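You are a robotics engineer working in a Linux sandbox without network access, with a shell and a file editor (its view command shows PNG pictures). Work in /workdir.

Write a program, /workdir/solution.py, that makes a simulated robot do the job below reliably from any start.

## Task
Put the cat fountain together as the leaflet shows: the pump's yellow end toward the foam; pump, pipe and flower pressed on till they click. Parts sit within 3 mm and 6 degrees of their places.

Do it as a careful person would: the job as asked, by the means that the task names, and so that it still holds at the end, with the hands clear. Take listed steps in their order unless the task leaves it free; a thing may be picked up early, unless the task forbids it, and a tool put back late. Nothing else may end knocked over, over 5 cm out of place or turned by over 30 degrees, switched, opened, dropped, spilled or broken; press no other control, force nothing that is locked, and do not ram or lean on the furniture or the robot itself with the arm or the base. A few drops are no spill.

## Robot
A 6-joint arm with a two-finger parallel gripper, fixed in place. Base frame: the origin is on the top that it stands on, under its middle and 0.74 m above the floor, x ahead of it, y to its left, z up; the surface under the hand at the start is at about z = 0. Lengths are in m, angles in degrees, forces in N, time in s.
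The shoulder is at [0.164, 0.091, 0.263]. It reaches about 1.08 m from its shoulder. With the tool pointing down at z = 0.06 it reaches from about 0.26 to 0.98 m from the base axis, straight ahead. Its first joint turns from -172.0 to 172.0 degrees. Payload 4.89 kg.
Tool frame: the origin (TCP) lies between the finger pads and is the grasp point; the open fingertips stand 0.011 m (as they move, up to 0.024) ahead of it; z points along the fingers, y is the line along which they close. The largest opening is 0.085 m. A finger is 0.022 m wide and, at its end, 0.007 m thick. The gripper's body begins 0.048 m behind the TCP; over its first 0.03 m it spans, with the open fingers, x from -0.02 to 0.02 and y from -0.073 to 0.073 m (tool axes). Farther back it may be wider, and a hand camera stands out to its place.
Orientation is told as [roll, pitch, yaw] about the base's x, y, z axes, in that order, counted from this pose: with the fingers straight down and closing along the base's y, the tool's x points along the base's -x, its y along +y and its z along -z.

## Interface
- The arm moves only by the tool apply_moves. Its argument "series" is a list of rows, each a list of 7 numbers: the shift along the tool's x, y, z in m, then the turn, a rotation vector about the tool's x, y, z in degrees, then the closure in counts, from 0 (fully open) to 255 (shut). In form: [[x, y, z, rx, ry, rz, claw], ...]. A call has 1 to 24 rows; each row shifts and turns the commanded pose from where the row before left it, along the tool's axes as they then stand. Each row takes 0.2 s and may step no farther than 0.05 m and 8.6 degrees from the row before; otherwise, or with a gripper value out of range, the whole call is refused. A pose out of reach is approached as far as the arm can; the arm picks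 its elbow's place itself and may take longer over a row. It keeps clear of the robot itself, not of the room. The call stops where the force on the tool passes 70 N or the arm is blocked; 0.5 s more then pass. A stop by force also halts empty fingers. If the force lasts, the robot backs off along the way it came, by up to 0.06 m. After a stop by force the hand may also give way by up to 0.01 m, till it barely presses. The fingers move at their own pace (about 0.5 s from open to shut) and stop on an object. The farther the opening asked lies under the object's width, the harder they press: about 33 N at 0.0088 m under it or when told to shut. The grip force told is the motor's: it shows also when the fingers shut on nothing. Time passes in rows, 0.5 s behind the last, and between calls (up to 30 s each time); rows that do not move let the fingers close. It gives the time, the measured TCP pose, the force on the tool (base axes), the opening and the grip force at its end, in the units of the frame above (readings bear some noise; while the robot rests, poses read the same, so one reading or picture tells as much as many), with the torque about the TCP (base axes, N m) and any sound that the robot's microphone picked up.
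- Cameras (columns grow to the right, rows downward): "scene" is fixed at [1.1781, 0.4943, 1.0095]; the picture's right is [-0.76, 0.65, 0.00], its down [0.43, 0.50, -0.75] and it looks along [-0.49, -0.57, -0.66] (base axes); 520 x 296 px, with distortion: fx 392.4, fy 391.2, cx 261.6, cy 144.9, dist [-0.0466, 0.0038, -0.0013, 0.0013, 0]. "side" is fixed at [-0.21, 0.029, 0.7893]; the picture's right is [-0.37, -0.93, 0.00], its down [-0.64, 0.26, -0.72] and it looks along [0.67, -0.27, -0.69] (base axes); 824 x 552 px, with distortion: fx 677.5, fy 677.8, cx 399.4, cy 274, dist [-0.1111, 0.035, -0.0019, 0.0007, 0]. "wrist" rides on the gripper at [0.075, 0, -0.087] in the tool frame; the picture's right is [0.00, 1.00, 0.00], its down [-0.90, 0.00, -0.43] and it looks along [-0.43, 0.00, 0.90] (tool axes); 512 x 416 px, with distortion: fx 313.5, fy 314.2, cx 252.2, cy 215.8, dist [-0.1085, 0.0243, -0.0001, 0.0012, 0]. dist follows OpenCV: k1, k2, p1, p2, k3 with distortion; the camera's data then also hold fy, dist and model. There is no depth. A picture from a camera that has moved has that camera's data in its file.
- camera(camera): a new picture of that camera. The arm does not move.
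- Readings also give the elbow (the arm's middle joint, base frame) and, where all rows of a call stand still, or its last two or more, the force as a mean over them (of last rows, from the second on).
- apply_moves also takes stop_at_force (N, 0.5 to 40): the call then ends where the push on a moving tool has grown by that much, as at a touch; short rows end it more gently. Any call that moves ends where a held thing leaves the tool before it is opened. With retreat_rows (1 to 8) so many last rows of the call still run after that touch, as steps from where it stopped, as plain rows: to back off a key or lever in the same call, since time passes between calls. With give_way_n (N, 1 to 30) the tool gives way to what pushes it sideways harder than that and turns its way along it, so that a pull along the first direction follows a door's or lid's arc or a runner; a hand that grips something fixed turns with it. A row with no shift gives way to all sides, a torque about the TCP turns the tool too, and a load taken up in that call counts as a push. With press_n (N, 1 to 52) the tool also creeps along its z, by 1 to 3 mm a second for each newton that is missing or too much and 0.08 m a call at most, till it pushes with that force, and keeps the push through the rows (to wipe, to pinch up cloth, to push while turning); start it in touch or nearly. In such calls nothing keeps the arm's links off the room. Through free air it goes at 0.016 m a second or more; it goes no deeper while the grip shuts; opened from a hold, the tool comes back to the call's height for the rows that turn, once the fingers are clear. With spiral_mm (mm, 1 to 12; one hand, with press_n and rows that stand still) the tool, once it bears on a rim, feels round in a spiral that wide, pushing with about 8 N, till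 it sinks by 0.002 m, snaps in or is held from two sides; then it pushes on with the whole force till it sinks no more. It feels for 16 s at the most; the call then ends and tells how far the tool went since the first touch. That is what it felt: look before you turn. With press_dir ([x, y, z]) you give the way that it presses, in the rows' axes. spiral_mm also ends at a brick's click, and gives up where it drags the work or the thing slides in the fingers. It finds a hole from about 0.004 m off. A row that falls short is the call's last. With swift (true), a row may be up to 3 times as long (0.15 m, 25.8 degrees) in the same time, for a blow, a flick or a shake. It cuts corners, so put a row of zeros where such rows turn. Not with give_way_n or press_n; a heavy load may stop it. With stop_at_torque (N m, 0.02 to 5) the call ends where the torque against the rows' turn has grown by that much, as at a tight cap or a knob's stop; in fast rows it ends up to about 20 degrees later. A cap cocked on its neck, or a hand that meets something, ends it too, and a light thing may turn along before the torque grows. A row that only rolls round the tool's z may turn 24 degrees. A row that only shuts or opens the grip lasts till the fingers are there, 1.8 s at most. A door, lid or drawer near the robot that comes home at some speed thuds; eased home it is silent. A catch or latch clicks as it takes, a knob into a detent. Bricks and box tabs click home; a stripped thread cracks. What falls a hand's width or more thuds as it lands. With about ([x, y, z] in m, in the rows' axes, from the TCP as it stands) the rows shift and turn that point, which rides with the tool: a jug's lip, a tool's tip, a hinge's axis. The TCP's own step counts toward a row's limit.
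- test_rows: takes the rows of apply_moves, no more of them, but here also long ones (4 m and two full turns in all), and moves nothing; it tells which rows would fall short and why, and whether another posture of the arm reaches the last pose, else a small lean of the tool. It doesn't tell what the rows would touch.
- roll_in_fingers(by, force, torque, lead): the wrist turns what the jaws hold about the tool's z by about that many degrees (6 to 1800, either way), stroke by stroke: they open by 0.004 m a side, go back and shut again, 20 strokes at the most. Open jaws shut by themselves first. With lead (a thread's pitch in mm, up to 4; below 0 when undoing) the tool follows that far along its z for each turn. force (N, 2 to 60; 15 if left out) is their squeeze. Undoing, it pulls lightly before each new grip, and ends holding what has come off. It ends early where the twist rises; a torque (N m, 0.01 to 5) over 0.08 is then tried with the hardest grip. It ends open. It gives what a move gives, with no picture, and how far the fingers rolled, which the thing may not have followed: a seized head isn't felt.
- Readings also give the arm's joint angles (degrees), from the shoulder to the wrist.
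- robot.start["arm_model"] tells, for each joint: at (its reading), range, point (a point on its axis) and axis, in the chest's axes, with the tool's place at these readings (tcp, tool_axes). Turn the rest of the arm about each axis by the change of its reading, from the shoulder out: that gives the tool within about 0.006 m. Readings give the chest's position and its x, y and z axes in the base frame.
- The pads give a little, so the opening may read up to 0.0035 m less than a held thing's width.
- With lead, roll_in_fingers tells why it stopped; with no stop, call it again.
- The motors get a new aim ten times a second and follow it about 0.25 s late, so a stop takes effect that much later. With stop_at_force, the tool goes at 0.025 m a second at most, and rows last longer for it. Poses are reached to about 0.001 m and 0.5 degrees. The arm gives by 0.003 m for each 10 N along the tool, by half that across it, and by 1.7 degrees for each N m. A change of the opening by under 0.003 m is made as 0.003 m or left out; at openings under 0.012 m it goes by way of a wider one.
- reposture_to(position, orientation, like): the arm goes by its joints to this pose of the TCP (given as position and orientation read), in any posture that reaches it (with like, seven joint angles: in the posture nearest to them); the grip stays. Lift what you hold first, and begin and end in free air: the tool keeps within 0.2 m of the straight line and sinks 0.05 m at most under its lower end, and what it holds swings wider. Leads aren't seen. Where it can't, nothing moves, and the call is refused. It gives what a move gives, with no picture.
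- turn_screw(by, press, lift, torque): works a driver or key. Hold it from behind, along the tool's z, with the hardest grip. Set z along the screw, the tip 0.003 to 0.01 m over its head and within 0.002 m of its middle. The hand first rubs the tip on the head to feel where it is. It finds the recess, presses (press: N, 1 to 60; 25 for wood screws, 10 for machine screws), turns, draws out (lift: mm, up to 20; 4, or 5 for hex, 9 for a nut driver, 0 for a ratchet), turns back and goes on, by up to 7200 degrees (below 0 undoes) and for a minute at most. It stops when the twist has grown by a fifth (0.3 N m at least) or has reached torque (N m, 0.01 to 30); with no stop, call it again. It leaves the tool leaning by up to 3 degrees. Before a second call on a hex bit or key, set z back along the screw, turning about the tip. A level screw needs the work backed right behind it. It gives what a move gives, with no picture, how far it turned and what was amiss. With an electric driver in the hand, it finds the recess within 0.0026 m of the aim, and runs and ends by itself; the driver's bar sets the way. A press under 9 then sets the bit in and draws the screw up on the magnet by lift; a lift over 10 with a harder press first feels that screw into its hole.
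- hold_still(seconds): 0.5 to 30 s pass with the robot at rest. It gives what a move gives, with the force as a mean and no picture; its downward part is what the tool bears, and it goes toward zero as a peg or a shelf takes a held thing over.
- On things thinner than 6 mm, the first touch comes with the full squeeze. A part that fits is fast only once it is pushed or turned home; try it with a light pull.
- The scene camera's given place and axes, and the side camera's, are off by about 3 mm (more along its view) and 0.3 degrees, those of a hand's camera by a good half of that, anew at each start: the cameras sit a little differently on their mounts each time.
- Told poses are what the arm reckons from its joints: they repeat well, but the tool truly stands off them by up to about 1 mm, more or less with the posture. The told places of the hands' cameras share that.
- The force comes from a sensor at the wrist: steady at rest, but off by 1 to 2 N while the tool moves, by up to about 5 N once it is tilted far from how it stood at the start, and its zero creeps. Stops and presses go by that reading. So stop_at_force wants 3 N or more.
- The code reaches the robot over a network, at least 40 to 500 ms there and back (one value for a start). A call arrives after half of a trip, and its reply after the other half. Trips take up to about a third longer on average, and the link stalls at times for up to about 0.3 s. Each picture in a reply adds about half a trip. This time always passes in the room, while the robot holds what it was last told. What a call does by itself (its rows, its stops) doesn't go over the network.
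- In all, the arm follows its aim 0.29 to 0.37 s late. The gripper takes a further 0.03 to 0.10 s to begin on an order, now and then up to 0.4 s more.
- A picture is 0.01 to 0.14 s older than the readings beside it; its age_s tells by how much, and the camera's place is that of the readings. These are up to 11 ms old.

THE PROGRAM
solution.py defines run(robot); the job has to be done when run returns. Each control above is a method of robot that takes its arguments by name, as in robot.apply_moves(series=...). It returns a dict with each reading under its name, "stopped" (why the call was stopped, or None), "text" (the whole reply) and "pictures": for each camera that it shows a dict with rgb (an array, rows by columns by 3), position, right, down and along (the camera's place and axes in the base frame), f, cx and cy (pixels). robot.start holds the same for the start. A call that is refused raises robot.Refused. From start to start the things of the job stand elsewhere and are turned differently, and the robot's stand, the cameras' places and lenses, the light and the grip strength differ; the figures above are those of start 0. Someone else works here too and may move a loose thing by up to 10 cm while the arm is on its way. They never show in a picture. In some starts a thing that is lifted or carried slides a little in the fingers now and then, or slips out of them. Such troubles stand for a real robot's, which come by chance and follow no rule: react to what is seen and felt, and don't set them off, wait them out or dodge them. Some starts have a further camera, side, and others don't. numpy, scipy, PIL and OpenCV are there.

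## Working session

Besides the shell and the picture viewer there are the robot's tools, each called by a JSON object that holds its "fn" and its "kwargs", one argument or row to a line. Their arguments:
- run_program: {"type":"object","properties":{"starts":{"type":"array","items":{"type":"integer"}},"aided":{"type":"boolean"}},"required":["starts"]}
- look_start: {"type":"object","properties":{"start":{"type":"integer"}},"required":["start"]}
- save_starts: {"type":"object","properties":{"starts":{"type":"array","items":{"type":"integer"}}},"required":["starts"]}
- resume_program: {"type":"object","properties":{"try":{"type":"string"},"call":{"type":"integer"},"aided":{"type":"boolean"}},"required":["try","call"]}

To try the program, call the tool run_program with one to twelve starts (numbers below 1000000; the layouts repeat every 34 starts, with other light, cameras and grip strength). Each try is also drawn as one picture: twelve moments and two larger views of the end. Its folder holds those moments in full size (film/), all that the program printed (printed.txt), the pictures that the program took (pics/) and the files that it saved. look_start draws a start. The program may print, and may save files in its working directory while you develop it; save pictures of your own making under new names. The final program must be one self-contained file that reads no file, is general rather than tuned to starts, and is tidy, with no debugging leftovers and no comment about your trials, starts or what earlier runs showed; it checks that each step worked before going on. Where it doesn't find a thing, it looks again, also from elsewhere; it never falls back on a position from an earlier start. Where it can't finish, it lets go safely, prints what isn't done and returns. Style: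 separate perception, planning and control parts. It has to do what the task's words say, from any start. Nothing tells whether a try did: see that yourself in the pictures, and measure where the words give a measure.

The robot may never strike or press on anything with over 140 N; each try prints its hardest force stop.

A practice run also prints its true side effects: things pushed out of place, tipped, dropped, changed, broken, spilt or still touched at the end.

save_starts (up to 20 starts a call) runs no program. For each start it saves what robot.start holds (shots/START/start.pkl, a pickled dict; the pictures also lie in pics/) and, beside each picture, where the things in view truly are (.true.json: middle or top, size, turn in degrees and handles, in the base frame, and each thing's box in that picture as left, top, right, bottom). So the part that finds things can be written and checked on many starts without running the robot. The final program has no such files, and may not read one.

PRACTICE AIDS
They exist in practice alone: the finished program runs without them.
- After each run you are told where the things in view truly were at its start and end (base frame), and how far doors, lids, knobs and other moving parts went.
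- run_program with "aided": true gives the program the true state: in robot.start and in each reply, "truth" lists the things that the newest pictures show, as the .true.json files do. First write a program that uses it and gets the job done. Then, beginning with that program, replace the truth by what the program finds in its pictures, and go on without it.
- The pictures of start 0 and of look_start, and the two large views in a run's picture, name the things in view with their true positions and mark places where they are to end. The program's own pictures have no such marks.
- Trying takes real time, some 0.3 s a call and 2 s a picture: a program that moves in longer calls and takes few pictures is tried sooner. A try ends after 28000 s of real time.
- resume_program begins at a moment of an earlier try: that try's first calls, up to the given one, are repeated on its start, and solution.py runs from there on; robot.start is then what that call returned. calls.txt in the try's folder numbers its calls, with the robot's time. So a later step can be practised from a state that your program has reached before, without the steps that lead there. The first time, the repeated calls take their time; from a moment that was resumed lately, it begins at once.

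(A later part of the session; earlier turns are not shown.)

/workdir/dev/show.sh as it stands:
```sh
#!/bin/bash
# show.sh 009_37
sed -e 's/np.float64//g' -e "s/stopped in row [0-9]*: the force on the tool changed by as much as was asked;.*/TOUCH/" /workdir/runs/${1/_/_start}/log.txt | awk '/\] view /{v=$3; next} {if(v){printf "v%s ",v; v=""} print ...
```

```bash
cd /workdir/dev && cat src/a0a_head.py src/a2_parts.py
```

```text
"""Puts the cat fountain together in the order of its leaflet.

Pump, foam, riser pipe, filter holder, two carbon filters, dish and flower go into
the bowl one after the other. Each part is found by fitting its edge model to the
hand camera's pictures, is measured again in the fingers, is fed in under force
control, and is checked in its place before the next one is fetched.

Sections: geometry, part models, perception, planning, control.
Lengths are in metres, angles in degrees, and poses are 4 x 4 matrices.
"""
import itertools
import re
from collections import namedtuple
from dataclasses import dataclass, field
from functools import cached_property

import cv2
import numpy as np
from scipy import ndimage, spatial
from scipy.sparse import csgraph
from scipy.spatial.transform import Rotation

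# ======================================================================================
# Geometry
# ======================================================================================

X, Y, Z = np.eye(3)


def pose(rotation=None, position=(0.0, 0.0, 0.0)):
    matrix = np.eye(4)
    if rotation is not None:
        matrix[:3, :3] = rotation
    matrix[:3, 3] = position
    return matrix


def shift(x=0.0, y=0.0, z=0.0):
    return pose(position=(x, y, z))


def turn(axis, degrees):
    return pose(cv2.Rodrigues(np.radians(degrees) * np.asarray(axis, float))[0])


def nudge(step):
    """Pose from a shift (three lengths) and a rotation vector (three angles)."""
    return pose(cv2.Rodrigues(np.radians(np.asarray(step[3:6], float)))[0], step[:3])


def flat_pose(x, y, yaw, z=0.0):
    return shift(x, y, z) @ turn(Z, yaw)


def inverse(matrix):
    return pose(matrix[:3, :3].T, -matrix[:3, :3].T @ matrix[:3, 3])


def moved(matrix, points):
    return np.asarray(points, float) @ matrix[:3, :3].T + matrix[:3, 3]


def unit(vectors):
    return vectors / np.maximum(np.linalg.norm(vectors, axis=-1, keepdims=True), 1e-12)


def wrap(angle, period=360.0):
    return (angle + period / 2) % period - period / 2


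def heading(vector):
    return np.degrees(np.arctan2(vector[1], vector[0]))


def angle_between(a, b):
    return np.degrees(np.arccos(np.clip(unit(a) @ unit(b), -1.0, 1.0)))


def levelled(matrix):
    """The nearest pose that stands flat on the table."""
    return flat_pose(*matrix[:2, 3], heading(matrix[:2, 0]))


def rotation_vector(matrix):
    return np.degrees(Rotation.from_matrix(matrix[:3, :3]).as_rotvec())


def distance(a, b):
    return float(np.linalg.norm(a[:3, 3] - b[:3, 3]))


def raised(matrix, height):
    return shift(z=height) @ matrix


def between(a, b, share):
    step = inverse(a) @ b
    return a @ nudge(share * np.r_[step[:3, 3], rotation_vector(step)])


def turn_between(a, b):
    return float(np.linalg.norm(rotation_vector(inverse(a) @ b)))


class Solid:
    """A convex body: the points p with normals @ p <= offsets."""

    def __init__(self, normals, offsets):
        self.normals, self.offsets = normals, offsets

    @classmethod
    def box(cls, low, high):
        return cls(np.vstack([np.eye(3), -np.eye(3)]), np.r_[np.maximum(low, high), -np.minimum(low, high)])

    @classmethod
    def drum(cls, radius, bottom, top, sides=16):
        angles = np.arange(sides) * 2 * np.pi / sides
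        normals = np.vstack([np.c_[np.cos(angles), np.sin(angles), 0 * angles], Z, -Z])
        return cls(normals, np.r_[np.full(sides, radius), top, -bottom])

    def at(self, matrix, grown=0.0):
        normals = self.normals @ matrix[:3, :3].T
        return Solid(normals, self.offsets + normals @ matrix[:3, 3] + grown)

    def gaps(self, points):
        """How far each point lies outside (never more than its true distance)."""
        return (points @ self.normals.T - self.offsets).max(axis=-1)

    def hides(self, points):
        """Whether the body lies between the origin and each point."""
        rate = points @ self.normals.T
        share = self.offsets / np.where(np.abs(rate) < 1e-12, 1e-12, rate)
        enters = np.where(rate < 0, share, 0.0).max(axis=1)
        leaves = np.where(rate >= 0, share, 1.0).min(axis=1)
        return np.maximum(enters, 0.0) < np.minimum(leaves, 1.0)


# A way to hold a part: the tool's pose in the part's frame, the part's width there,
# and how much less it is liked than the best way.
Hold = namedtuple("Hold", "tool width cost")
SLANTS = (-55, -45, -35, -15, 0, 15, 35, 45, 55)


def pinches(x, y, lowest, width, yaws, cost=0.0, rest=np.eye(4), leans=range(-45, 46, 5)):
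    """Holds on a part in a rest pose, with the pads no lower than the given height.

    The jaws close along y turned by each yaw, and the hand leans about that line.
    """
    holds = []
    for yaw, lean in itertools.product(yaws, leans):
        height = lowest + PAD * (abs(np.cos(np.radians(lean))) + abs(np.sin(np.radians(lean))))
        tool = flat_pose(x, y, yaw, height) @ turn(Y, lean) @ POINTING_DOWN @ shift(z=PAD - tip_reach(width))
        holds.append(Hold(inverse(rest) @ tool, width, cost))
    return holds


@dataclass(eq=False)
class Kind:
    """A kind of part. Its frame lies in the middle of its underside."""
    name: str
    shape: Shape
    period: float                                # the turn about z after which it is the same
    holds: list = field(default_factory=list)
    rests: list = field(default_factory=lambda: [np.eye(4)])
    tumbles: list = field(default_factory=list)  # further rest poses, which it may take if it falls
    entry: float = 0.0                           # height over its seat at which it can first touch
    pushes: tuple = (4.0, 9.0)                   # the forces with which it is fed in
    fair_cost: float = 1.3                       # a dearer hold is worth a stopover
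    knob: float = 0.0                            # height at which a part that clicks is pressed on
    soft: bool = False
    plain: float = 0.36                          # the score from which it counts as seen

    def rest_like(self, where):
        """The rest pose that is most like this pose."""
        return min(self.rests + self.tumbles, key=lambda rest: angle_between(rest[2, :3], where[2, :3]))

    @cached_property
    def radius(self):
        return np.linalg.norm(self.shape.samples[:, :2], axis=1).max()

    @property
    def large(self):
        """Whether it is large enough for a slight tilt to show in a picture."""
        return self.radius > 0.04


def make_bowl():
    shape = Shape(0.003)
    shape.prism(rounded_rectangle(-0.0982, 0.0982, -0.0731, 0.0731, 0.0085), 0.004, 0.068, foot=0.3, radius=0.002)
    shape.prism(rounded_rectangle(-0.0985, 0.0985, -0.0725, 0.0725, 0.0085)[::-1], 0.067, 0.068,
                foot=0.0, radius=0.002, weight=0.3)
    shape.spacing = 0.002
    shape.prism(rounded_rectangle(-0.0273, 0.052, -0.0215, 0.0215), 0.006, 0.0139)
    shape.mark(rounded_rectangle(-0.0247, 0.0247, -0.0187, 0.0187), 0.0139)
    shape.mark(rounded_rectangle(0.0297, 0.0491, -0.0187, 0.0187), 0.0139)
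    shape.solids.append(Solid.box((-0.1, -0.075, 0.0), (0.1, 0.075, 0.006)))
    for side in (-1, 1):
        shape.solids.append(Solid.box((-0.1, side * 0.071, 0.0), (0.1, side * 0.075, 0.07)))
        shape.solids.append(Solid.box((side * 0.096, -0.075, 0.0), (side * 0.1, 0.075, 0.07)))
        shape.solids.append(Solid.box((-0.0273, side * 0.019, 0.0), (0.052, side * 0.0215, 0.014)))
    shape.paint(TEAL, ((-0.07, -0.04, 0.07), (-0.04, 0.04), [0.006]), ((-0.07, 0.0, 0.07), (-0.073, 0.073), [0.068]))
    return Kind("bowl", shape, 360)


def make_pump():
    shape = Shape(0.0015)
    shape.block((-0.024, -0.018, 0.0), (0.0145, 0.018, 0.032), 0.0023, tone=DARKER)
    shape.block((0.0145, -0.018, 0.0), (0.024, 0.018, 0.032), 0.002)
    shape.cylinder(0.0055, 0.032, 0.04, ends=(0, 1), weight=0.4)
    shape.paint(DARK, ((-0.018, -0.006, 0.008), (-0.012, 0.012), [0.032]), side=Z)
    shape.paint(YELLOW, ([0.0195], (-0.011, 0.0, 0.011), [0.032]), side=Z)
    for sign, colour in ((-1, DARK), (1, YELLOW)):
        shape.paint(DARK, ((-0.018, -0.006, 0.008), [sign * 0.018], (0.006, 0.026)), side=sign * Y)
        shape.paint(YELLOW, ([0.0195], [sign * 0.018], (0.007, 0.016, 0.025)), side=sign * Y)
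        shape.paint(colour, ([sign * 0.024], (-0.011, 0.011), (0.007, 0.025)), side=sign * X)
    holds = pinches(0, 0, 0.013, 0.036, (0, 180)) + pinches(0, 0, 0.013, 0.048, (90, 270), cost=0.3)
    tumbles = [shift(z=height) @ turn(axis, angle) @ shift(z=-0.016)
               for axis, height in ((X, 0.018), (Y, 0.024)) for angle in (-90, 90)]
    holds += [hold for rest, width, yaw in zip(tumbles, (0.048, 0.048, 0.036, 0.036), (90, 90, 0, 0))
              for hold in pinches(0, 0, 0.008, width, (yaw, yaw + 180), 2.0, rest, SLANTS)]
    return Kind("pump", shape, 360, holds, tumbles=tumbles, entry=0.008, knob=0.04, plain=0.3)


def foam_shape(thickness=0.018, width=0.036):
    shape = Shape(0.0015)
    shape.block((-thickness / 2, -width / 2, 0.0), (thickness / 2, width / 2, 0.028), 0.0018)
    shape.paint(BLUE, ((-0.004, 0.004), (-0.011, 0.0, 0.011), (0.009, 0.019)))
    return shape


def make_foam():
    holds = pinches(0, 0, 0.013, 0.036, (0, 180)) + pinches(0, 0, 0.013, 0.018, (90, 270), cost=0.3)
    tumbles = [shift(z=height) @ turn(axis, angle) @ shift(z=-0.014)
               for axis, height in ((Y, 0.009), (X, 0.018)) for angle in (-90, 90)]
    holds += [hold for rest, width, yaw in zip(tumbles, (0.036, 0.036, 0.018, 0.018), (0, 0, 90, 90))
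              for hold in pinches(*moved(rest, 0.02 * Z)[:2], 0.003, width, (yaw, yaw + 180), 2.0, rest, SLANTS)]
    return Kind("foam", foam_shape(), 180, holds, tumbles=tumbles, entry=0.008, pushes=(3.5,), soft=True, plain=0.3)


def make_pipe():
    shape = Shape(0.0015, turned=True)
    shape.cylinder(0.012, 0.0, 0.009, crease=0.6)
    shape.cylinder(0.009, 0.009, 0.066, ends=(0, 1), crease=0.6)
    shape.cylinder(0.005, 0.066, 0.0745, ends=(0, 1))
    shape.paint(GREY, ([-0.005], (-0.003, 0.003), (0.005, 0.02, 0.035, 0.05, 0.06)))
    for side in (-1, 1):
        shape.paint(BARE, ([0.0], [side * 0.019], (0.005, 0.025, 0.045, 0.065)), ([0.0], [0.0], [0.037 + side * 0.055]))
    lying = shift(z=0.0106) @ turn(Y, 92.6) @ shift(z=-0.0375)
    across = pinches(0.012, 0, 0.0025, 0.018, (0, 180), rest=lying, leans=range(-60, 61, 5))
    rolled = pinches(0.012, 0, 0.006, 0.018, (0, 180), rest=lying)
    holds = (across + pinches(0, 0, 0.04, 0.018, range(0, 360, 30), leans=range(-45, 46, 15))
             + [Hold(turn(Z, roll) @ hold.tool, hold.width, 1.0) for hold in rolled for roll in (-14, -7, 7, 14)])
    return Kind("pipe", shape, 15, holds, [lying, np.eye(4)], entry=0.008, fair_cost=3.6, knob=0.0745, plain=0.3)


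def make_holder():
    shape = Shape(0.003)
    shape.prism(rounded_rectangle(-0.094, 0.094, -0.069, 0.069, 0.006), 0.0, 0.004, tone=LIGHTER)
    shape.solids.append(Solid.box((-0.094, -0.069, 0.0), (0.094, 0.069, 0.004)))
    shape.slots(0.055, 0.014, 0.0014, 9, 0.004)
    for middle, wall in itertools.product((-0.055, 0.055), (0.0, 0.0023)):
        x, y = 0.0221 + wall, 0.0512 + wall
        shape.mark(rounded_rectangle(middle - x, middle + x, -y, y), 0.0085, weight=0.3)
    shape.mark(circle(0.0099), 0.03, tone=DARKER)
    shape.cylinder(0.0158, 0.004, 0.03, ends=(0, 1), weight=0.3)
    shape.paint(PALE, ((-0.085, -0.025, 0.025, 0.085), (-0.06, 0.06), [0.004]))
    holds = pinches(0, 0, 0.0125, 0.032, (90, 270)) + pinches(0, 0, 0.0125, 0.032, range(0, 360, 15), cost=1.0)
    return Kind("holder", shape, 180, holds, entry=0.064, pushes=(4.0,), plain=0.45)


def make_filter():
    shape = Shape(0.003)
    shape.prism(rounded_rectangle(-0.02, 0.02, -0.049, 0.049, 0.003), 0.001, 0.015, radius=0.001)
    shape.solids.append(Solid.box((-0.021, -0.05, 0.0), (0.021, 0.05, 0.016)))
    shape.mark(rounded_rectangle(-0.017, 0.017, -0.046, 0.046), 0.016, tone=DARKER)
    shape.paint(DARK, ((-0.01, 0.01), (-0.036, 0.0, 0.036), [0.016]))
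    shape.paint(GREEN, ((-0.019, 0.019), (-0.04, -0.015, 0.015, 0.04), [0.016]))
    holds = [hold for y in (-0.03, 0.0, 0.03) for hold in pinches(0, y, 0.0065, 0.042, (90, 270), 8 * abs(y))]
    return Kind("filter", shape, 180, holds, entry=0.018)


def make_dish():
    shape = Shape(0.003)
    shape.prism(rounded_rectangle(-0.0986, 0.0986, -0.0736, 0.0736), 0.005, 0.0165, weight=0.5)
    shape.solids.append(Solid.box((-0.1, -0.075, 0.003), (0.1, 0.075, 0.0095)))
    shape.slots(0.069, 0.009, 0.0012, 7, 0.0095)
    shape.mark(circle(0.017), 0.034, tone=DARKER)
    shape.cylinder(0.022, 0.0095, 0.034, ends=(0, 1), weight=0.3)
    shape.paint(PALE, ((-0.08, -0.04, 0.04, 0.08), (-0.05, 0.05), [0.0095]))
    holds = pinches(0, 0, 0.014, 0.044, (90, 270)) + pinches(0, 0, 0.014, 0.044, range(0, 360, 15), cost=1.0)
    return Kind("dish", shape, 180, holds, entry=0.049, plain=0.38)


def make_flower():
    shape = Shape(0.0015)
    waves = 6 * np.arange(60) * 2 * np.pi / 60
    petals = circle(0.0234 - 0.0025 * np.cos(waves) + 0.0002 * np.cos(2 * waves), 60)
    shape.prism(petals, 0.0118, 0.0175, foot=1.0, radius=0.0018)
    shape.solids += [Solid.drum(0.0225, 0.01, 0.0193), Solid.drum(0.01, 0.0, 0.01)]
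    shape.cylinder(0.0108, 0.021, 0.027, tone=DARKER)
    shape.paint(YELLOW, ((-0.004, 0.004), (-0.004, 0.004), [0.027]))
    shape.paint(PALE, ((-0.016, 0.016), (-0.009, 0.009), [0.0193]), ([0.0], (-0.019, 0.019), [0.0193]))
    return Kind("flower", shape, 60, pinches(0, 0, 0.007, 0.054, range(0, 360, 30)), entry=0.009, knob=0.027, plain=0.3)


def make_leaflet():
    """The leaflet leans on its own stand, just in front of a wall."""
    shape = Shape(0.008)
    corners = [(-0.21, -0.095, 0.0), (0.21, -0.095, 0.0), (0.21, 0.055, 0.265), (-0.21, 0.055, 0.265)]
    face = unit(np.array([0.0, -0.265, 0.15]))
    for a, b in zip(corners, np.roll(corners, -1, axis=0)):
        shape.edge(a, b, left=face, tone=LIGHTER)
    body = Solid.box((-0.21, -0.095, 0.0), (0.21, 0.1, 0.265))
    shape.solids.append(Solid(np.vstack([body.normals, face]), np.r_[body.offsets, face @ corners[0]]))
    return Kind("leaflet", shape, 360)


BOWL, PUMP, FOAM, PIPE = make_bowl(), make_pump(), make_foam(), make_pipe()
HOLDER, FILTER, DISH, FLOWER = make_holder(), make_filter(), make_dish(), make_flower()
LEAFLET = make_leaflet()

# The leaflet's steps: each part, its seat in the bowl's frame, and the earlier step that takes it.
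Step = namedtuple("Step", "name kind seat base")
STEPS = (
    Step("pump", PUMP, shift(0.0, 0.0, 0.006), None),
    Step("foam", FOAM, shift(0.0394, 0.0, 0.006), None),
    Step("pipe", PIPE, shift(0.0, 0.0, 0.038), "pump"),
    Step("filter holder", HOLDER, shift(0.0, 0.0, 0.048), "pipe"),
    Step("first filter", FILTER, shift(0.055, 0.0, 0.052), "filter holder"),
    Step("second filter", FILTER, shift(-0.055, 0.0, 0.052), "filter holder"),
    Step("dish", DISH, shift(0.0, 0.0, 0.064), None),
    Step("flower", FLOWER, shift(0.0, 0.0, 0.104), "pipe"),
)


@dataclass(eq=False)
class Thing:
    """A thing in the room, where it was last seen."""
    kind: Kind
    pose: np.ndarray
    clicked: bool = False

    def solids(self):
        return [solid.at(self.pose) for solid in self.kind.shape.solids]
```

```bash
cd /workdir/dev && ./show.sh 015_47 | grep -n "PLAN" | cut -c1-150; ./show.sh 015_47 | awk '/PLAN dish/{f=1} f' | head -150 | cut -c1-170
```

```text
14:[44] PLAN pump True 0.1 0.0 0.0
30:[83] PLAN foam True 0.57 10.01 10.0
43:[114] PLAN pipe False 2.49 24.3 24.3
46:[126] PLAN pipe True 2.68 45.0 47.6
53:[139] PLAN pipe True 3.19 39.99 52.6
96:[190] PLAN filter holder True 0.03 0.06 0.0
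122:[220] PLAN first filter True 0.26 0.01 0.0
148:[248] PLAN second filter True 0.31 0.01 0.0
175:[279] PLAN dish True 0.09 0.01 0.0
324:[389] PLAN dish True 0.09 0.1 0.0
477:[502] PLAN dish True 0.09 0.14 0.0
623:[604] PLAN dish True 0.09 0.12 0.0
770:[708] PLAN dish True 0.09 0.13 0.0
826:[753] PLAN flower True 0.0 0.01 0.0
[279] PLAN dish True 0.09 0.01 0.0
[286]    > hardest press of base, trunk or arm so far: 75 N / stops so far: 1
v48 [286] lying dish 0.69 -0.2,0.8,0 0.74
[288]    > hardest press of base, trunk or arm so far: 75 N / stops so far: 1
v49 [288] lying dish 0.68 0.2,1.0,0 0.38
[289]    > hardest press of base, trunk or arm so far: 75 N / stops so far: 1
[292]    > hardest press of base, trunk or arm so far: 75 N / stops so far: 1
[294]    > hardest press of base, trunk or arm so far: 75 N / stops so far: 1
[294] gripped 0.04 0.04 34.2
[295]    > hardest press of base, trunk or arm so far: 75 N / stops so far: 1
v50 [295] held dish fast [-0.06  0.05 -0.24] [0.06 0.1  0.01] [0.66 0.66 0.66 0.69 0.7 ]
[298]    > hardest press of base, trunk or arm so far: 75 N / stops so far: 1
v51 [298] held dish slid-sag [0.72 0.21 1.54] [-0.01  0.48 -0.38] [0.69 0.69 0.69 0.76 0.76]
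[299]    > hardest press of base, trunk or arm so far: 75 N / stops so far: 1
[299] fountain [-0.63  3.51  0.09  0.  ] 0.69 132 -1.7,3.0,0
[300]    > hardest press of base, trunk or arm so far: 75 N / stops so far: 1
[301]    > hardest press of base, trunk or arm so far: 75 N / stops so far: 1
v52 [301] held dish fast [-0.2   0.14 -0.2 ] [-0.01  0.04 -0.  ] [0.77 0.76 0.77 0.77 0.77]
[301] fountain [-0.  0. -0.  0.] 0.0 0 -1.7,3.0,0
[302]    > hardest press of base, trunk or arm so far: 75 N / stops so far: 1
[307]    > hardest press of base, trunk or arm so far: 75 N / stops so far: 1 / TOUCH
[307] touch dish [0.3  0.72 8.88] [ 0.01 -0.19 -0.19] [ 0.2 -0.4 -0.9] True
[308]    > hardest press of base, trunk or arm so far: 75 N / stops so far: 1 / TOUCH
[308] touch dish [0.24 0.82 8.68] [ 0.01 -0.09 -0.19] [ 0.5 -0.5 -1.4] True
v53 [308] held dish slid-swung [-0.2   0.54 -0.1 ] [-0.13  1.66 -0.  ] [0.73 0.77 0.73 0.76 0.78]
[310]    > hardest press of base, trunk or arm so far: 75 N / stops so far: 1
[310]    > hardest press of base, trunk or arm so far: 75 N / stops so far: 1
v54 [310] held dish fast [-0.   -0.24  0.03] [-0.02 -0.02 -0.02] [0.77 0.77 0.77 0.77 0.77]
[310] fountain [ 0.21  1.65 -0.28  0.  ] 0.58 96 -1.5,4.7,0
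[312]    > hardest press of base, trunk or arm so far: 75 N / stops so far: 1
[313]    > hardest press of base, trunk or arm so far: 75 N / stops so far: 1 / TOUCH
[313] touch dish [-0.6   0.68  9.35] [0.12 0.07 0.21] [ 0.  -0.4 -1.3] True
[314]    > hardest press of base, trunk or arm so far: 75 N / stops so far: 1 / TOUCH
[314] touch dish [0.49 0.45 8.75] [0.02 0.07 0.21] [-0.2 -0.6 -1.1] True
v55 [314] held dish fast [ 0.2  -0.19  0.2 ] [-0.03  0.52  0.02] [0.74 0.76 0.74 0.77 0.77]
[316]    > hardest press of base, trunk or arm so far: 75 N / stops so far: 1
v56 [316] held dish fast [-0.34 -0.16  0.05] [0.07 0.26 0.08] [0.74 0.77 0.74 0.76 0.78]
[316] fountain [ 1.02  0.32 -0.34  0.  ] 0.6 103 -0.5,5.0,-0
[317]    > hardest press of base, trunk or arm so far: 75 N / stops so far: 1
[318]    > hardest press of base, trunk or arm so far: 75 N / stops so far: 1 / TOUCH
[318] touch dish [-0.43  0.5   8.73] [-0.17 -0.03 -0.05] [-0.1  0.1 -1.6] True
[319]    > hardest press of base, trunk or arm so far: 75 N / stops so far: 1 / TOUCH
[319] touch dish [0.46 0.26 8.53] [-0.17 -0.03 -0.05] [-0.3 -0.3 -1.7] True
v57 [319] held dish slid-swung [-0.07 -0.07 -0.  ] [-0.05  1.67 -0.01] [0.73 0.77 0.73 0.76 0.77]
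[321]    > hardest press of base, trunk or arm so far: 75 N / stops so far: 1
[322]    > hardest press of base, trunk or arm so far: 75 N / stops so far: 1
v58 [322] held dish fast [-0.25 -0.02 -0.  ] [ 0.02 -0.01 -0.01] [0.76 0.76 0.76 0.76 0.77]
[322] fountain [0.74 0.98 0.13 0.  ] 0.5 101 0.1,6.1,-0
[323]    > hardest press of base, trunk or arm so far: 75 N / stops so far: 1
[324]    > hardest press of base, trunk or arm so far: 75 N / stops so far: 1 / TOUCH
[324] touch dish [ 0.36 -0.09  9.01] [ 0.04  0.07 -0.09] [-0.1 -0.2 -2. ] True
[325]    > hardest press of base, trunk or arm so far: 75 N / stops so far: 1 / TOUCH
[325] touch dish [0.37 0.11 8.81] [ 0.04  0.07 -0.09] [ 0.1 -0.2 -1.7] True
v59 [325] held dish fast [-0.3  -0.01  0.03] [-0.1   0.37  0.07] [0.72 0.73 0.72 0.74 0.74]
[327]    > hardest press of base, trunk or arm so far: 75 N / stops so far: 1
v60 [327] held dish fast [-0.51 -0.35  0.13] [0.03 0.32 0.15] [0.73 0.74 0.73 0.74 0.74]
[327] fountain [0.62 0.3  0.07 0.  ] 0.46 103 0.8,6.4,-0
[328]    > hardest press of base, trunk or arm so far: 75 N / stops so far: 1
[329]    > hardest press of base, trunk or arm so far: 75 N / stops so far: 1 / TOUCH
[329] touch dish [-0.18 -0.08  8.38] [ 0.21 -0.04  0.17] [ 0.2 -0.5 -1.2] True
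[330]    > hardest press of base, trunk or arm so far: 75 N / stops so far: 1 / TOUCH
[330] touch dish [-0.21 -0.07  8.38] [ 0.21 -0.14  0.17] [ 0.3 -0.4 -1.7] True
v61 [330] held dish fast [-0.36 -0.13  0.05] [-0.03  0.47  0.1 ] [0.69 0.72 0.69 0.72 0.73]
[332]    > hardest press of base, trunk or arm so far: 75 N / stops so far: 1
v62 [332] held dish slid-swung [-0.53 -0.35 -0.19] [-0.09  2.2   0.13] [0.68 0.72 0.68 0.71 0.73]
[333]    > hardest press of base, trunk or arm so far: 75 N / stops so far: 1
[333] fountain [ 0.55 -0.46 -0.03 -0.  ] 0.45 104 1.3,6.0,-0
[334]    > hardest press of base, trunk or arm so far: 75 N / stops so far: 1
[335]    > hardest press of base, trunk or arm so far: 75 N / stops so far: 1 / TOUCH
[335] touch dish [-0.2   0.23  8.95] [-0.08 -0.02 -0.09] [ 0.1 -0.1 -1. ] True
[336]    > hardest press of base, trunk or arm so far: 75 N / stops so far: 1 / TOUCH
[336] touch dish [-0.22  0.26  8.75] [-0.17  0.18 -0.07] [ 0.1  0.  -1.3] True
v63 [336] held dish fast [ 0.19  0.02 -0.19] [-0.07  0.62  0.03] [0.7  0.72 0.7  0.73 0.73]
[338]    > hardest press of base, trunk or arm so far: 75 N / stops so far: 1
v64 [338] held dish fast [ 0.21  0.04 -0.09] [-0.07  0.47  0.03] [0.7  0.72 0.7  0.73 0.73]
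[338] fountain [0.75 2.11 0.05 0.  ] 0.48 95 2.0,8.1,-0
[339]    > hardest press of base, trunk or arm so far: 75 N / stops so far: 1
[340]    > hardest press of base, trunk or arm so far: 75 N / stops so far: 1 / TOUCH
[340] touch dish [ 0.39 -0.13  8.94] [-0.15  0.05 -0.17] [ 0.5 -0.3 -2. ] True
[342]    > hardest press of base, trunk or arm so far: 75 N / stops so far: 1 / TOUCH
[342] touch dish [ 0.39 -0.13  8.94] [-0.15  0.05 -0.17] [ 0.5 -0.1 -1.8] True
v65 [342] held dish fast [-0.14  0.07  0.18] [0.04 0.34 0.09] [0.7  0.71 0.7  0.71 0.73]
[343]    > hardest press of base, trunk or arm so far: 75 N / stops so far: 1
v66 [343] held dish fast [ 0.4  -0.07 -0.11] [-0.07  0.56  0.05] [0.71 0.73 0.7  0.73 0.74]
[343] fountain [ 0.44 -1.1   0.06  0.  ] 0.41 104 2.5,7.0,0
[344]    > hardest press of base, trunk or arm so far: 75 N / stops so far: 1
[346]    > hardest press of base, trunk or arm so far: 75 N / stops so far: 1 / TOUCH
[346] touch dish [0.16 0.   9.37] [-0.24  0.06 -0.25] [-0.3 -0.4 -1.4] True
[347]    > hardest press of base, trunk or arm so far: 75 N / stops so far: 1 / TOUCH
[347] touch dish [0.06 0.06 9.07] [-0.13  0.35 -0.22] [ 0.3 -0.5 -1.3] True
v67 [347] held dish slid-swung [ 0.23  0.09 -0.12] [-0.13  1.61  0.1 ] [0.68 0.71 0.69 0.72 0.73]
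[348]    > hardest press of base, trunk or arm so far: 75 N / stops so far: 1
[349]    > hardest press of base, trunk or arm so far: 75 N / stops so far: 1
v68 [349] held dish fast [ 0.19 -0.05 -0.04] [-0.06  0.01 -0.04] [0.74 0.74 0.74 0.74 0.75]
[349] fountain [ 0.87 -1.01 -0.04  0.  ] 0.4 105 3.4,6.1,-0
[350]    > hardest press of base, trunk or arm so far: 75 N / stops so far: 1
[352]    > hardest press of base, trunk or arm so far: 75 N / stops so far: 1 / TOUCH
[352] touch dish [-0.23 -0.22  9.15] [ 0.11 -0.02 -0.24] [ 0.3 -0.2 -2. ] True
[353]    > hardest press of base, trunk or arm so far: 75 N / stops so far: 1 / TOUCH
[353] touch dish [-0.29 -0.18  9.05] [ 0.01  0.08 -0.13] [ 0.2  0.  -1.8] True
v69 [353] held dish fast [-0.11 -0.   -0.24] [-0.06  0.46  0.05] [0.72 0.73 0.72 0.73 0.74]
[354]    > hardest press of base, trunk or arm so far: 75 N / stops so far: 1
v70 [354] held dish fast [-0.07  0.04 -0.13] [-0.05  0.52  0.01] [0.72 0.73 0.72 0.73 0.73]
[354] fountain [1.32 3.69 0.01 0.  ] 0.42 93 4.5,9.8,0
[356]    > hardest press of base, trunk or arm so far: 75 N / stops so far: 1
[357]    > hardest press of base, trunk or arm so far: 75 N / stops so far: 1 / TOUCH
[357] touch dish [-1.11 -2.59  8.84] [-0.31  0.16  0.32] [-1.3 -4.7 -1.7] True
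[358]    > hardest press of base, trunk or arm so far: 75 N / stops so far: 1 / TOUCH
[358] touch dish [-1.06 -2.59  8.84] [-0.3   0.26 -0.17] [-1.7 -4.5 -1.9] True
v71 [358] held dish fast [ 0.24 -0.19 -0.21] [0.04 0.49 0.07] [0.73 0.74 0.73 0.74 0.75]
[360]    > hardest press of base, trunk or arm so far: 75 N / stops so far: 1
v72 [360] held dish fast [ 0.07  0.03 -0.35] [0.   0.31 0.11] [0.71 0.73 0.71 0.74 0.74]
[360] fountain [ 1.04 -0.21  0.01  0.  ] 0.39 105 4.6,6.7,0
[361]    > hardest press of base, trunk or arm so far: 75 N / stops so far: 1
[362]    > hardest press of base, trunk or arm so far: 75 N / stops so far: 1 / TOUCH
[362] touch dish [0.08 1.46 9.19] [ 0.81 -0.19 -0.23] [-0.2 -1.3 -1.6] True
[364]    > hardest press of base, trunk or arm so far: 75 N / stops so far: 1 / TOUCH
[364] touch dish [0.31 0.85 9.08] [ 0.51  0.21 -0.37] [-0.3 -1.6 -1.7] True
v73 [364] held dish fast [-0.17 -0.08 -0.29] [-0.03  0.53  0.11] [0.7  0.72 0.7  0.72 0.73]
[365]    > hardest press of base, trunk or arm so far: 75 N / stops so far: 1
v74 [365] held dish fast [-0.27 -0.07  0.05] [0.04 0.36 0.22] [0.71 0.71 0.71 0.72 0.73]
[365] fountain [ 1.11  2.31 -0.    0.01] 0.42 96 5.6,9.0,0
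[366]    > hardest press of base, trunk or arm so far: 75 N / stops so far: 1
[368]    > hardest press of base, trunk or arm so far: 75 N / stops so far: 1 / TOUCH
[368] touch dish [-0.81 -1.86  8.77] [-0.04  0.18 -0.09] [-4.7 -3.8 -1.7] True
[369]    > hardest press of base, trunk or arm so far: 75 N / stops so far: 1 / TOUCH
[369] touch dish [-0.81 -1.86  8.67] [-0.04  0.18 -0.09] [-4.5 -4.1 -2.1] True
v75 [369] held dish fast [ 0.26 -0.11 -0.22] [-0.02  0.38  0.15] [0.72 0.72 0.72 0.73 0.74]
[370]    > hardest press of base, trunk or arm so far: 75 N / stops so far: 1
v76 [370] held dish fast [ 0.07  0.04 -0.34] [-0.03  0.32  0.13] [0.73 0.74 0.73 0.75 0.75]
[370] fountain [0.65 0.23 0.12 0.01] 0.38 105 4.2,7.3,0
[372]    > hardest press of base, trunk or arm so far: 75 N / stops so far: 1
[373]    > hardest press of base, trunk or arm so far: 75 N / stops so far: 1 / TOUCH
[373] touch dish [0.64 0.8  9.36] [ 0.2  -0.05 -0.36] [-0.2 -0.7 -1.9] True
[374]    > hardest press of base, trunk or arm so far: 75 N / stops so far: 1 / TOUCH
[374] touch dish [0.55 1.1  9.17] [ 0.5  -0.05 -0.36] [-1.3 -3.7 -2.9] True
v77 [374] held dish fast [ 0.08 -0.03 -0.34] [-0.03  0.44  0.1 ] [0.71 0.72 0.7  0.73 0.73]
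dish: the part does not go in
v78 [374] held dish fast [ 0.07 -0.03 -0.36] [-0.05  0.48  0.11] [0.7  0.73 0.7  0.73 0.74]
[377]    > hardest press of base, trunk or arm so far: 75 N / stops so far: 1
[380]    > hardest press of base, trunk or arm so far: 75 N / stops so far: 1
v79 [380] held dish fast [-0.41  0.06  0.14] [0.06 0.35 0.23] [0.65 0.66 0.65 0.67 0.68]
[382]    > hardest press of base, trunk or arm so far: 75 N / stops so far: 1
[384]    > hardest press of base, trunk or arm so far: 75 N / stops so far: 1 / TOUCH
[385]    > hardest press of base, trunk or arm so far: 75 N / stops so far: 1
[386]    > hardest press of base, trunk or arm so far: 75 N / stops so far: 1
[389]    > hardest press of base, trunk or arm so far: 75 N / stops so far: 1
v80 [389] fountain [-5.36 -7.81  0.13 -0.02] 0.65 857 -0.7,-0.8,0
[389] fountain [-0.07  0.07  0.03  0.02] 0.67 1002 -0.8,-0.7,0
[389] PLAN dish True 0.09 0.1 0.0
```

```bash
cd /workdir/dev && sed -i 's|sed -e .s/np.float64//g. -e "s/stopped|sed -e "/> hardest press[^/]*\\/ stops so far: [0-9]*$/d" -e "s/np.float64//g" -e "s/stopped|' show.sh && cat show.sh && sed -n '43,75p' <(sed -e 's/np.float64//g' ../runs/015_start47/log.txt | awk '/PLAN pipe/{f=1} f' ) >/dev/null; sed -e 's/np.float64//g' ../runs/015_start47/log.txt | awk '/PLAN pipe/{f=1} f' | head -50 | cut -c1-330
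```

```text
#!/bin/bash
# show.sh 009_37
sed -e "/> hardest press[^/]*\/ stops so far: [0-9]*$/d" -e "s/np.float64//g" -e "s/stopped in row [0-9]*: the force on the tool changed by as much as was asked;.*/TOUCH/" /workdir/runs/${1/_/_start}/log.txt | awk '/\] view /{v=$3; next} {if(v){printf "v%s ",v; v=""} print}'
[114] PLAN pipe False 2.49 24.3 24.3
[126] view 19 confirm<take
[126] lying pipe 0.71 -0.5,1.1,0 90.76
pipe: the part has been moved
[126] PLAN pipe True 2.68 45.0 47.6
[129] view 20 confirm<take
[129] lying pipe 0.58 -0.8,1.0,-0 0.41
[132] view 21 confirm<take
[132] lying pipe 0.55 2.2,1.0,-0 2.96
[134] view 22 confirm<take
[134] lying pipe 0.54 1.5,0.9,-0 0.67
[138]    > the forearm leant on something, up to 76 N / hardest press of base, trunk or arm so far: 75 N / stops so far: 1 / stopped in row 7: the arm was blocked (forearm on something outside); the commanded pose is now the measured one
[139]    > hardest press of base, trunk or arm so far: 75 N / stops so far: 1
pipe: the fingers met something
[139] PLAN pipe True 3.19 39.99 52.6
[146]    > hardest press of base, trunk or arm so far: 75 N / stops so far: 1
[147]    > hardest press of base, trunk or arm so far: 75 N / stops so far: 1
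[147] view 23 confirm<take
[147] lying pipe 0.65 -1.3,0.8,1 2.84
[150]    > hardest press of base, trunk or arm so far: 75 N / stops so far: 1
[150] view 24 confirm<take
[150] lying pipe 0.65 -1.5,0.7,0 0.38
[151]    > hardest press of base, trunk or arm so far: 75 N / stops so far: 1
[153]    > hardest press of base, trunk or arm so far: 75 N / stops so far: 1
[154]    > hardest press of base, trunk or arm so far: 75 N / stops so far: 1
[154] gripped 0.02 0.02 33.7
[156]    > hardest press of base, trunk or arm so far: 75 N / stops so far: 1
[156] view 25 check_hold<take
[156] held pipe fast [ 0.24 -0.16  0.03] [ 0.   -0.05  0.02] [0.64 0.64 0.64 0.64 0.64]
[163]    > hardest press of base, trunk or arm so far: 75 N / stops so far: 1
[164]    > hardest press of base, trunk or arm so far: 75 N / stops so far: 1
[164] view 26 check_hold<check_both
[164] held pipe fast [-0.27  0.47 -0.02] [ 0.   -0.05 -0.05] [0.52 0.52 0.51 0.51 0.52]
[164] fountain [ 1.02  0.97 -0.12  0.07] 0.56 435 -0.8,0.6,0
[166]    > hardest press of base, trunk or arm so far: 75 N / stops so far: 1
[167]    > hardest press of base, trunk or arm so far: 75 N / stops so far: 1
[167] view 27 check_hold<check_both
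[167] held pipe fast [-0.58  0.5  -0.12] [-0.02 -0.09 -0.05] [0.57 0.56 0.56 0.55 0.57]
[167] fountain [ 0.4  -0.14  1.08  0.48] 0.53 374 -0.4,0.4,1
[168]    > hardest press of base, trunk or arm so far: 75 N / stops so far: 1
[170]    > hardest press of base, trunk or arm so far: 75 N / stops so far: 1 / stopped in row 7: the force on the tool changed by as much as was asked; 
[170] touch pipe [ 0.03 -0.11  2.9 ] [ 0.02 -0.2  -0.36] [-0.4 -0.6  1.5] True
[171]    > hardest press of base, trunk or arm so far: 75 N / stops so far: 1
[172]    > hardest press of base, trunk or arm so far: 75 N / stops so far: 1
[174]    > hardest press of base, trunk or arm so far: 75 N / stops so far: 1
[174] view 28 inspect<insert
[174] fountain [ 0.1   0.54 -0.99  0.14] 0.57 677 -0.3,1.0,0
[174] CHECK pipe [ 1.31 -0.35  0.  ] [0.   0.   0.96] 0.57 [-0.04 -0.24  2.61] [ 0.24 -1.28  0.68] 0.61 False
[178]    > hardest press of base, trunk or arm so far: 75 N / stops so far: 1
[180]    > hardest press of base, trunk or arm so far: 75 N / stops so far: 1
```

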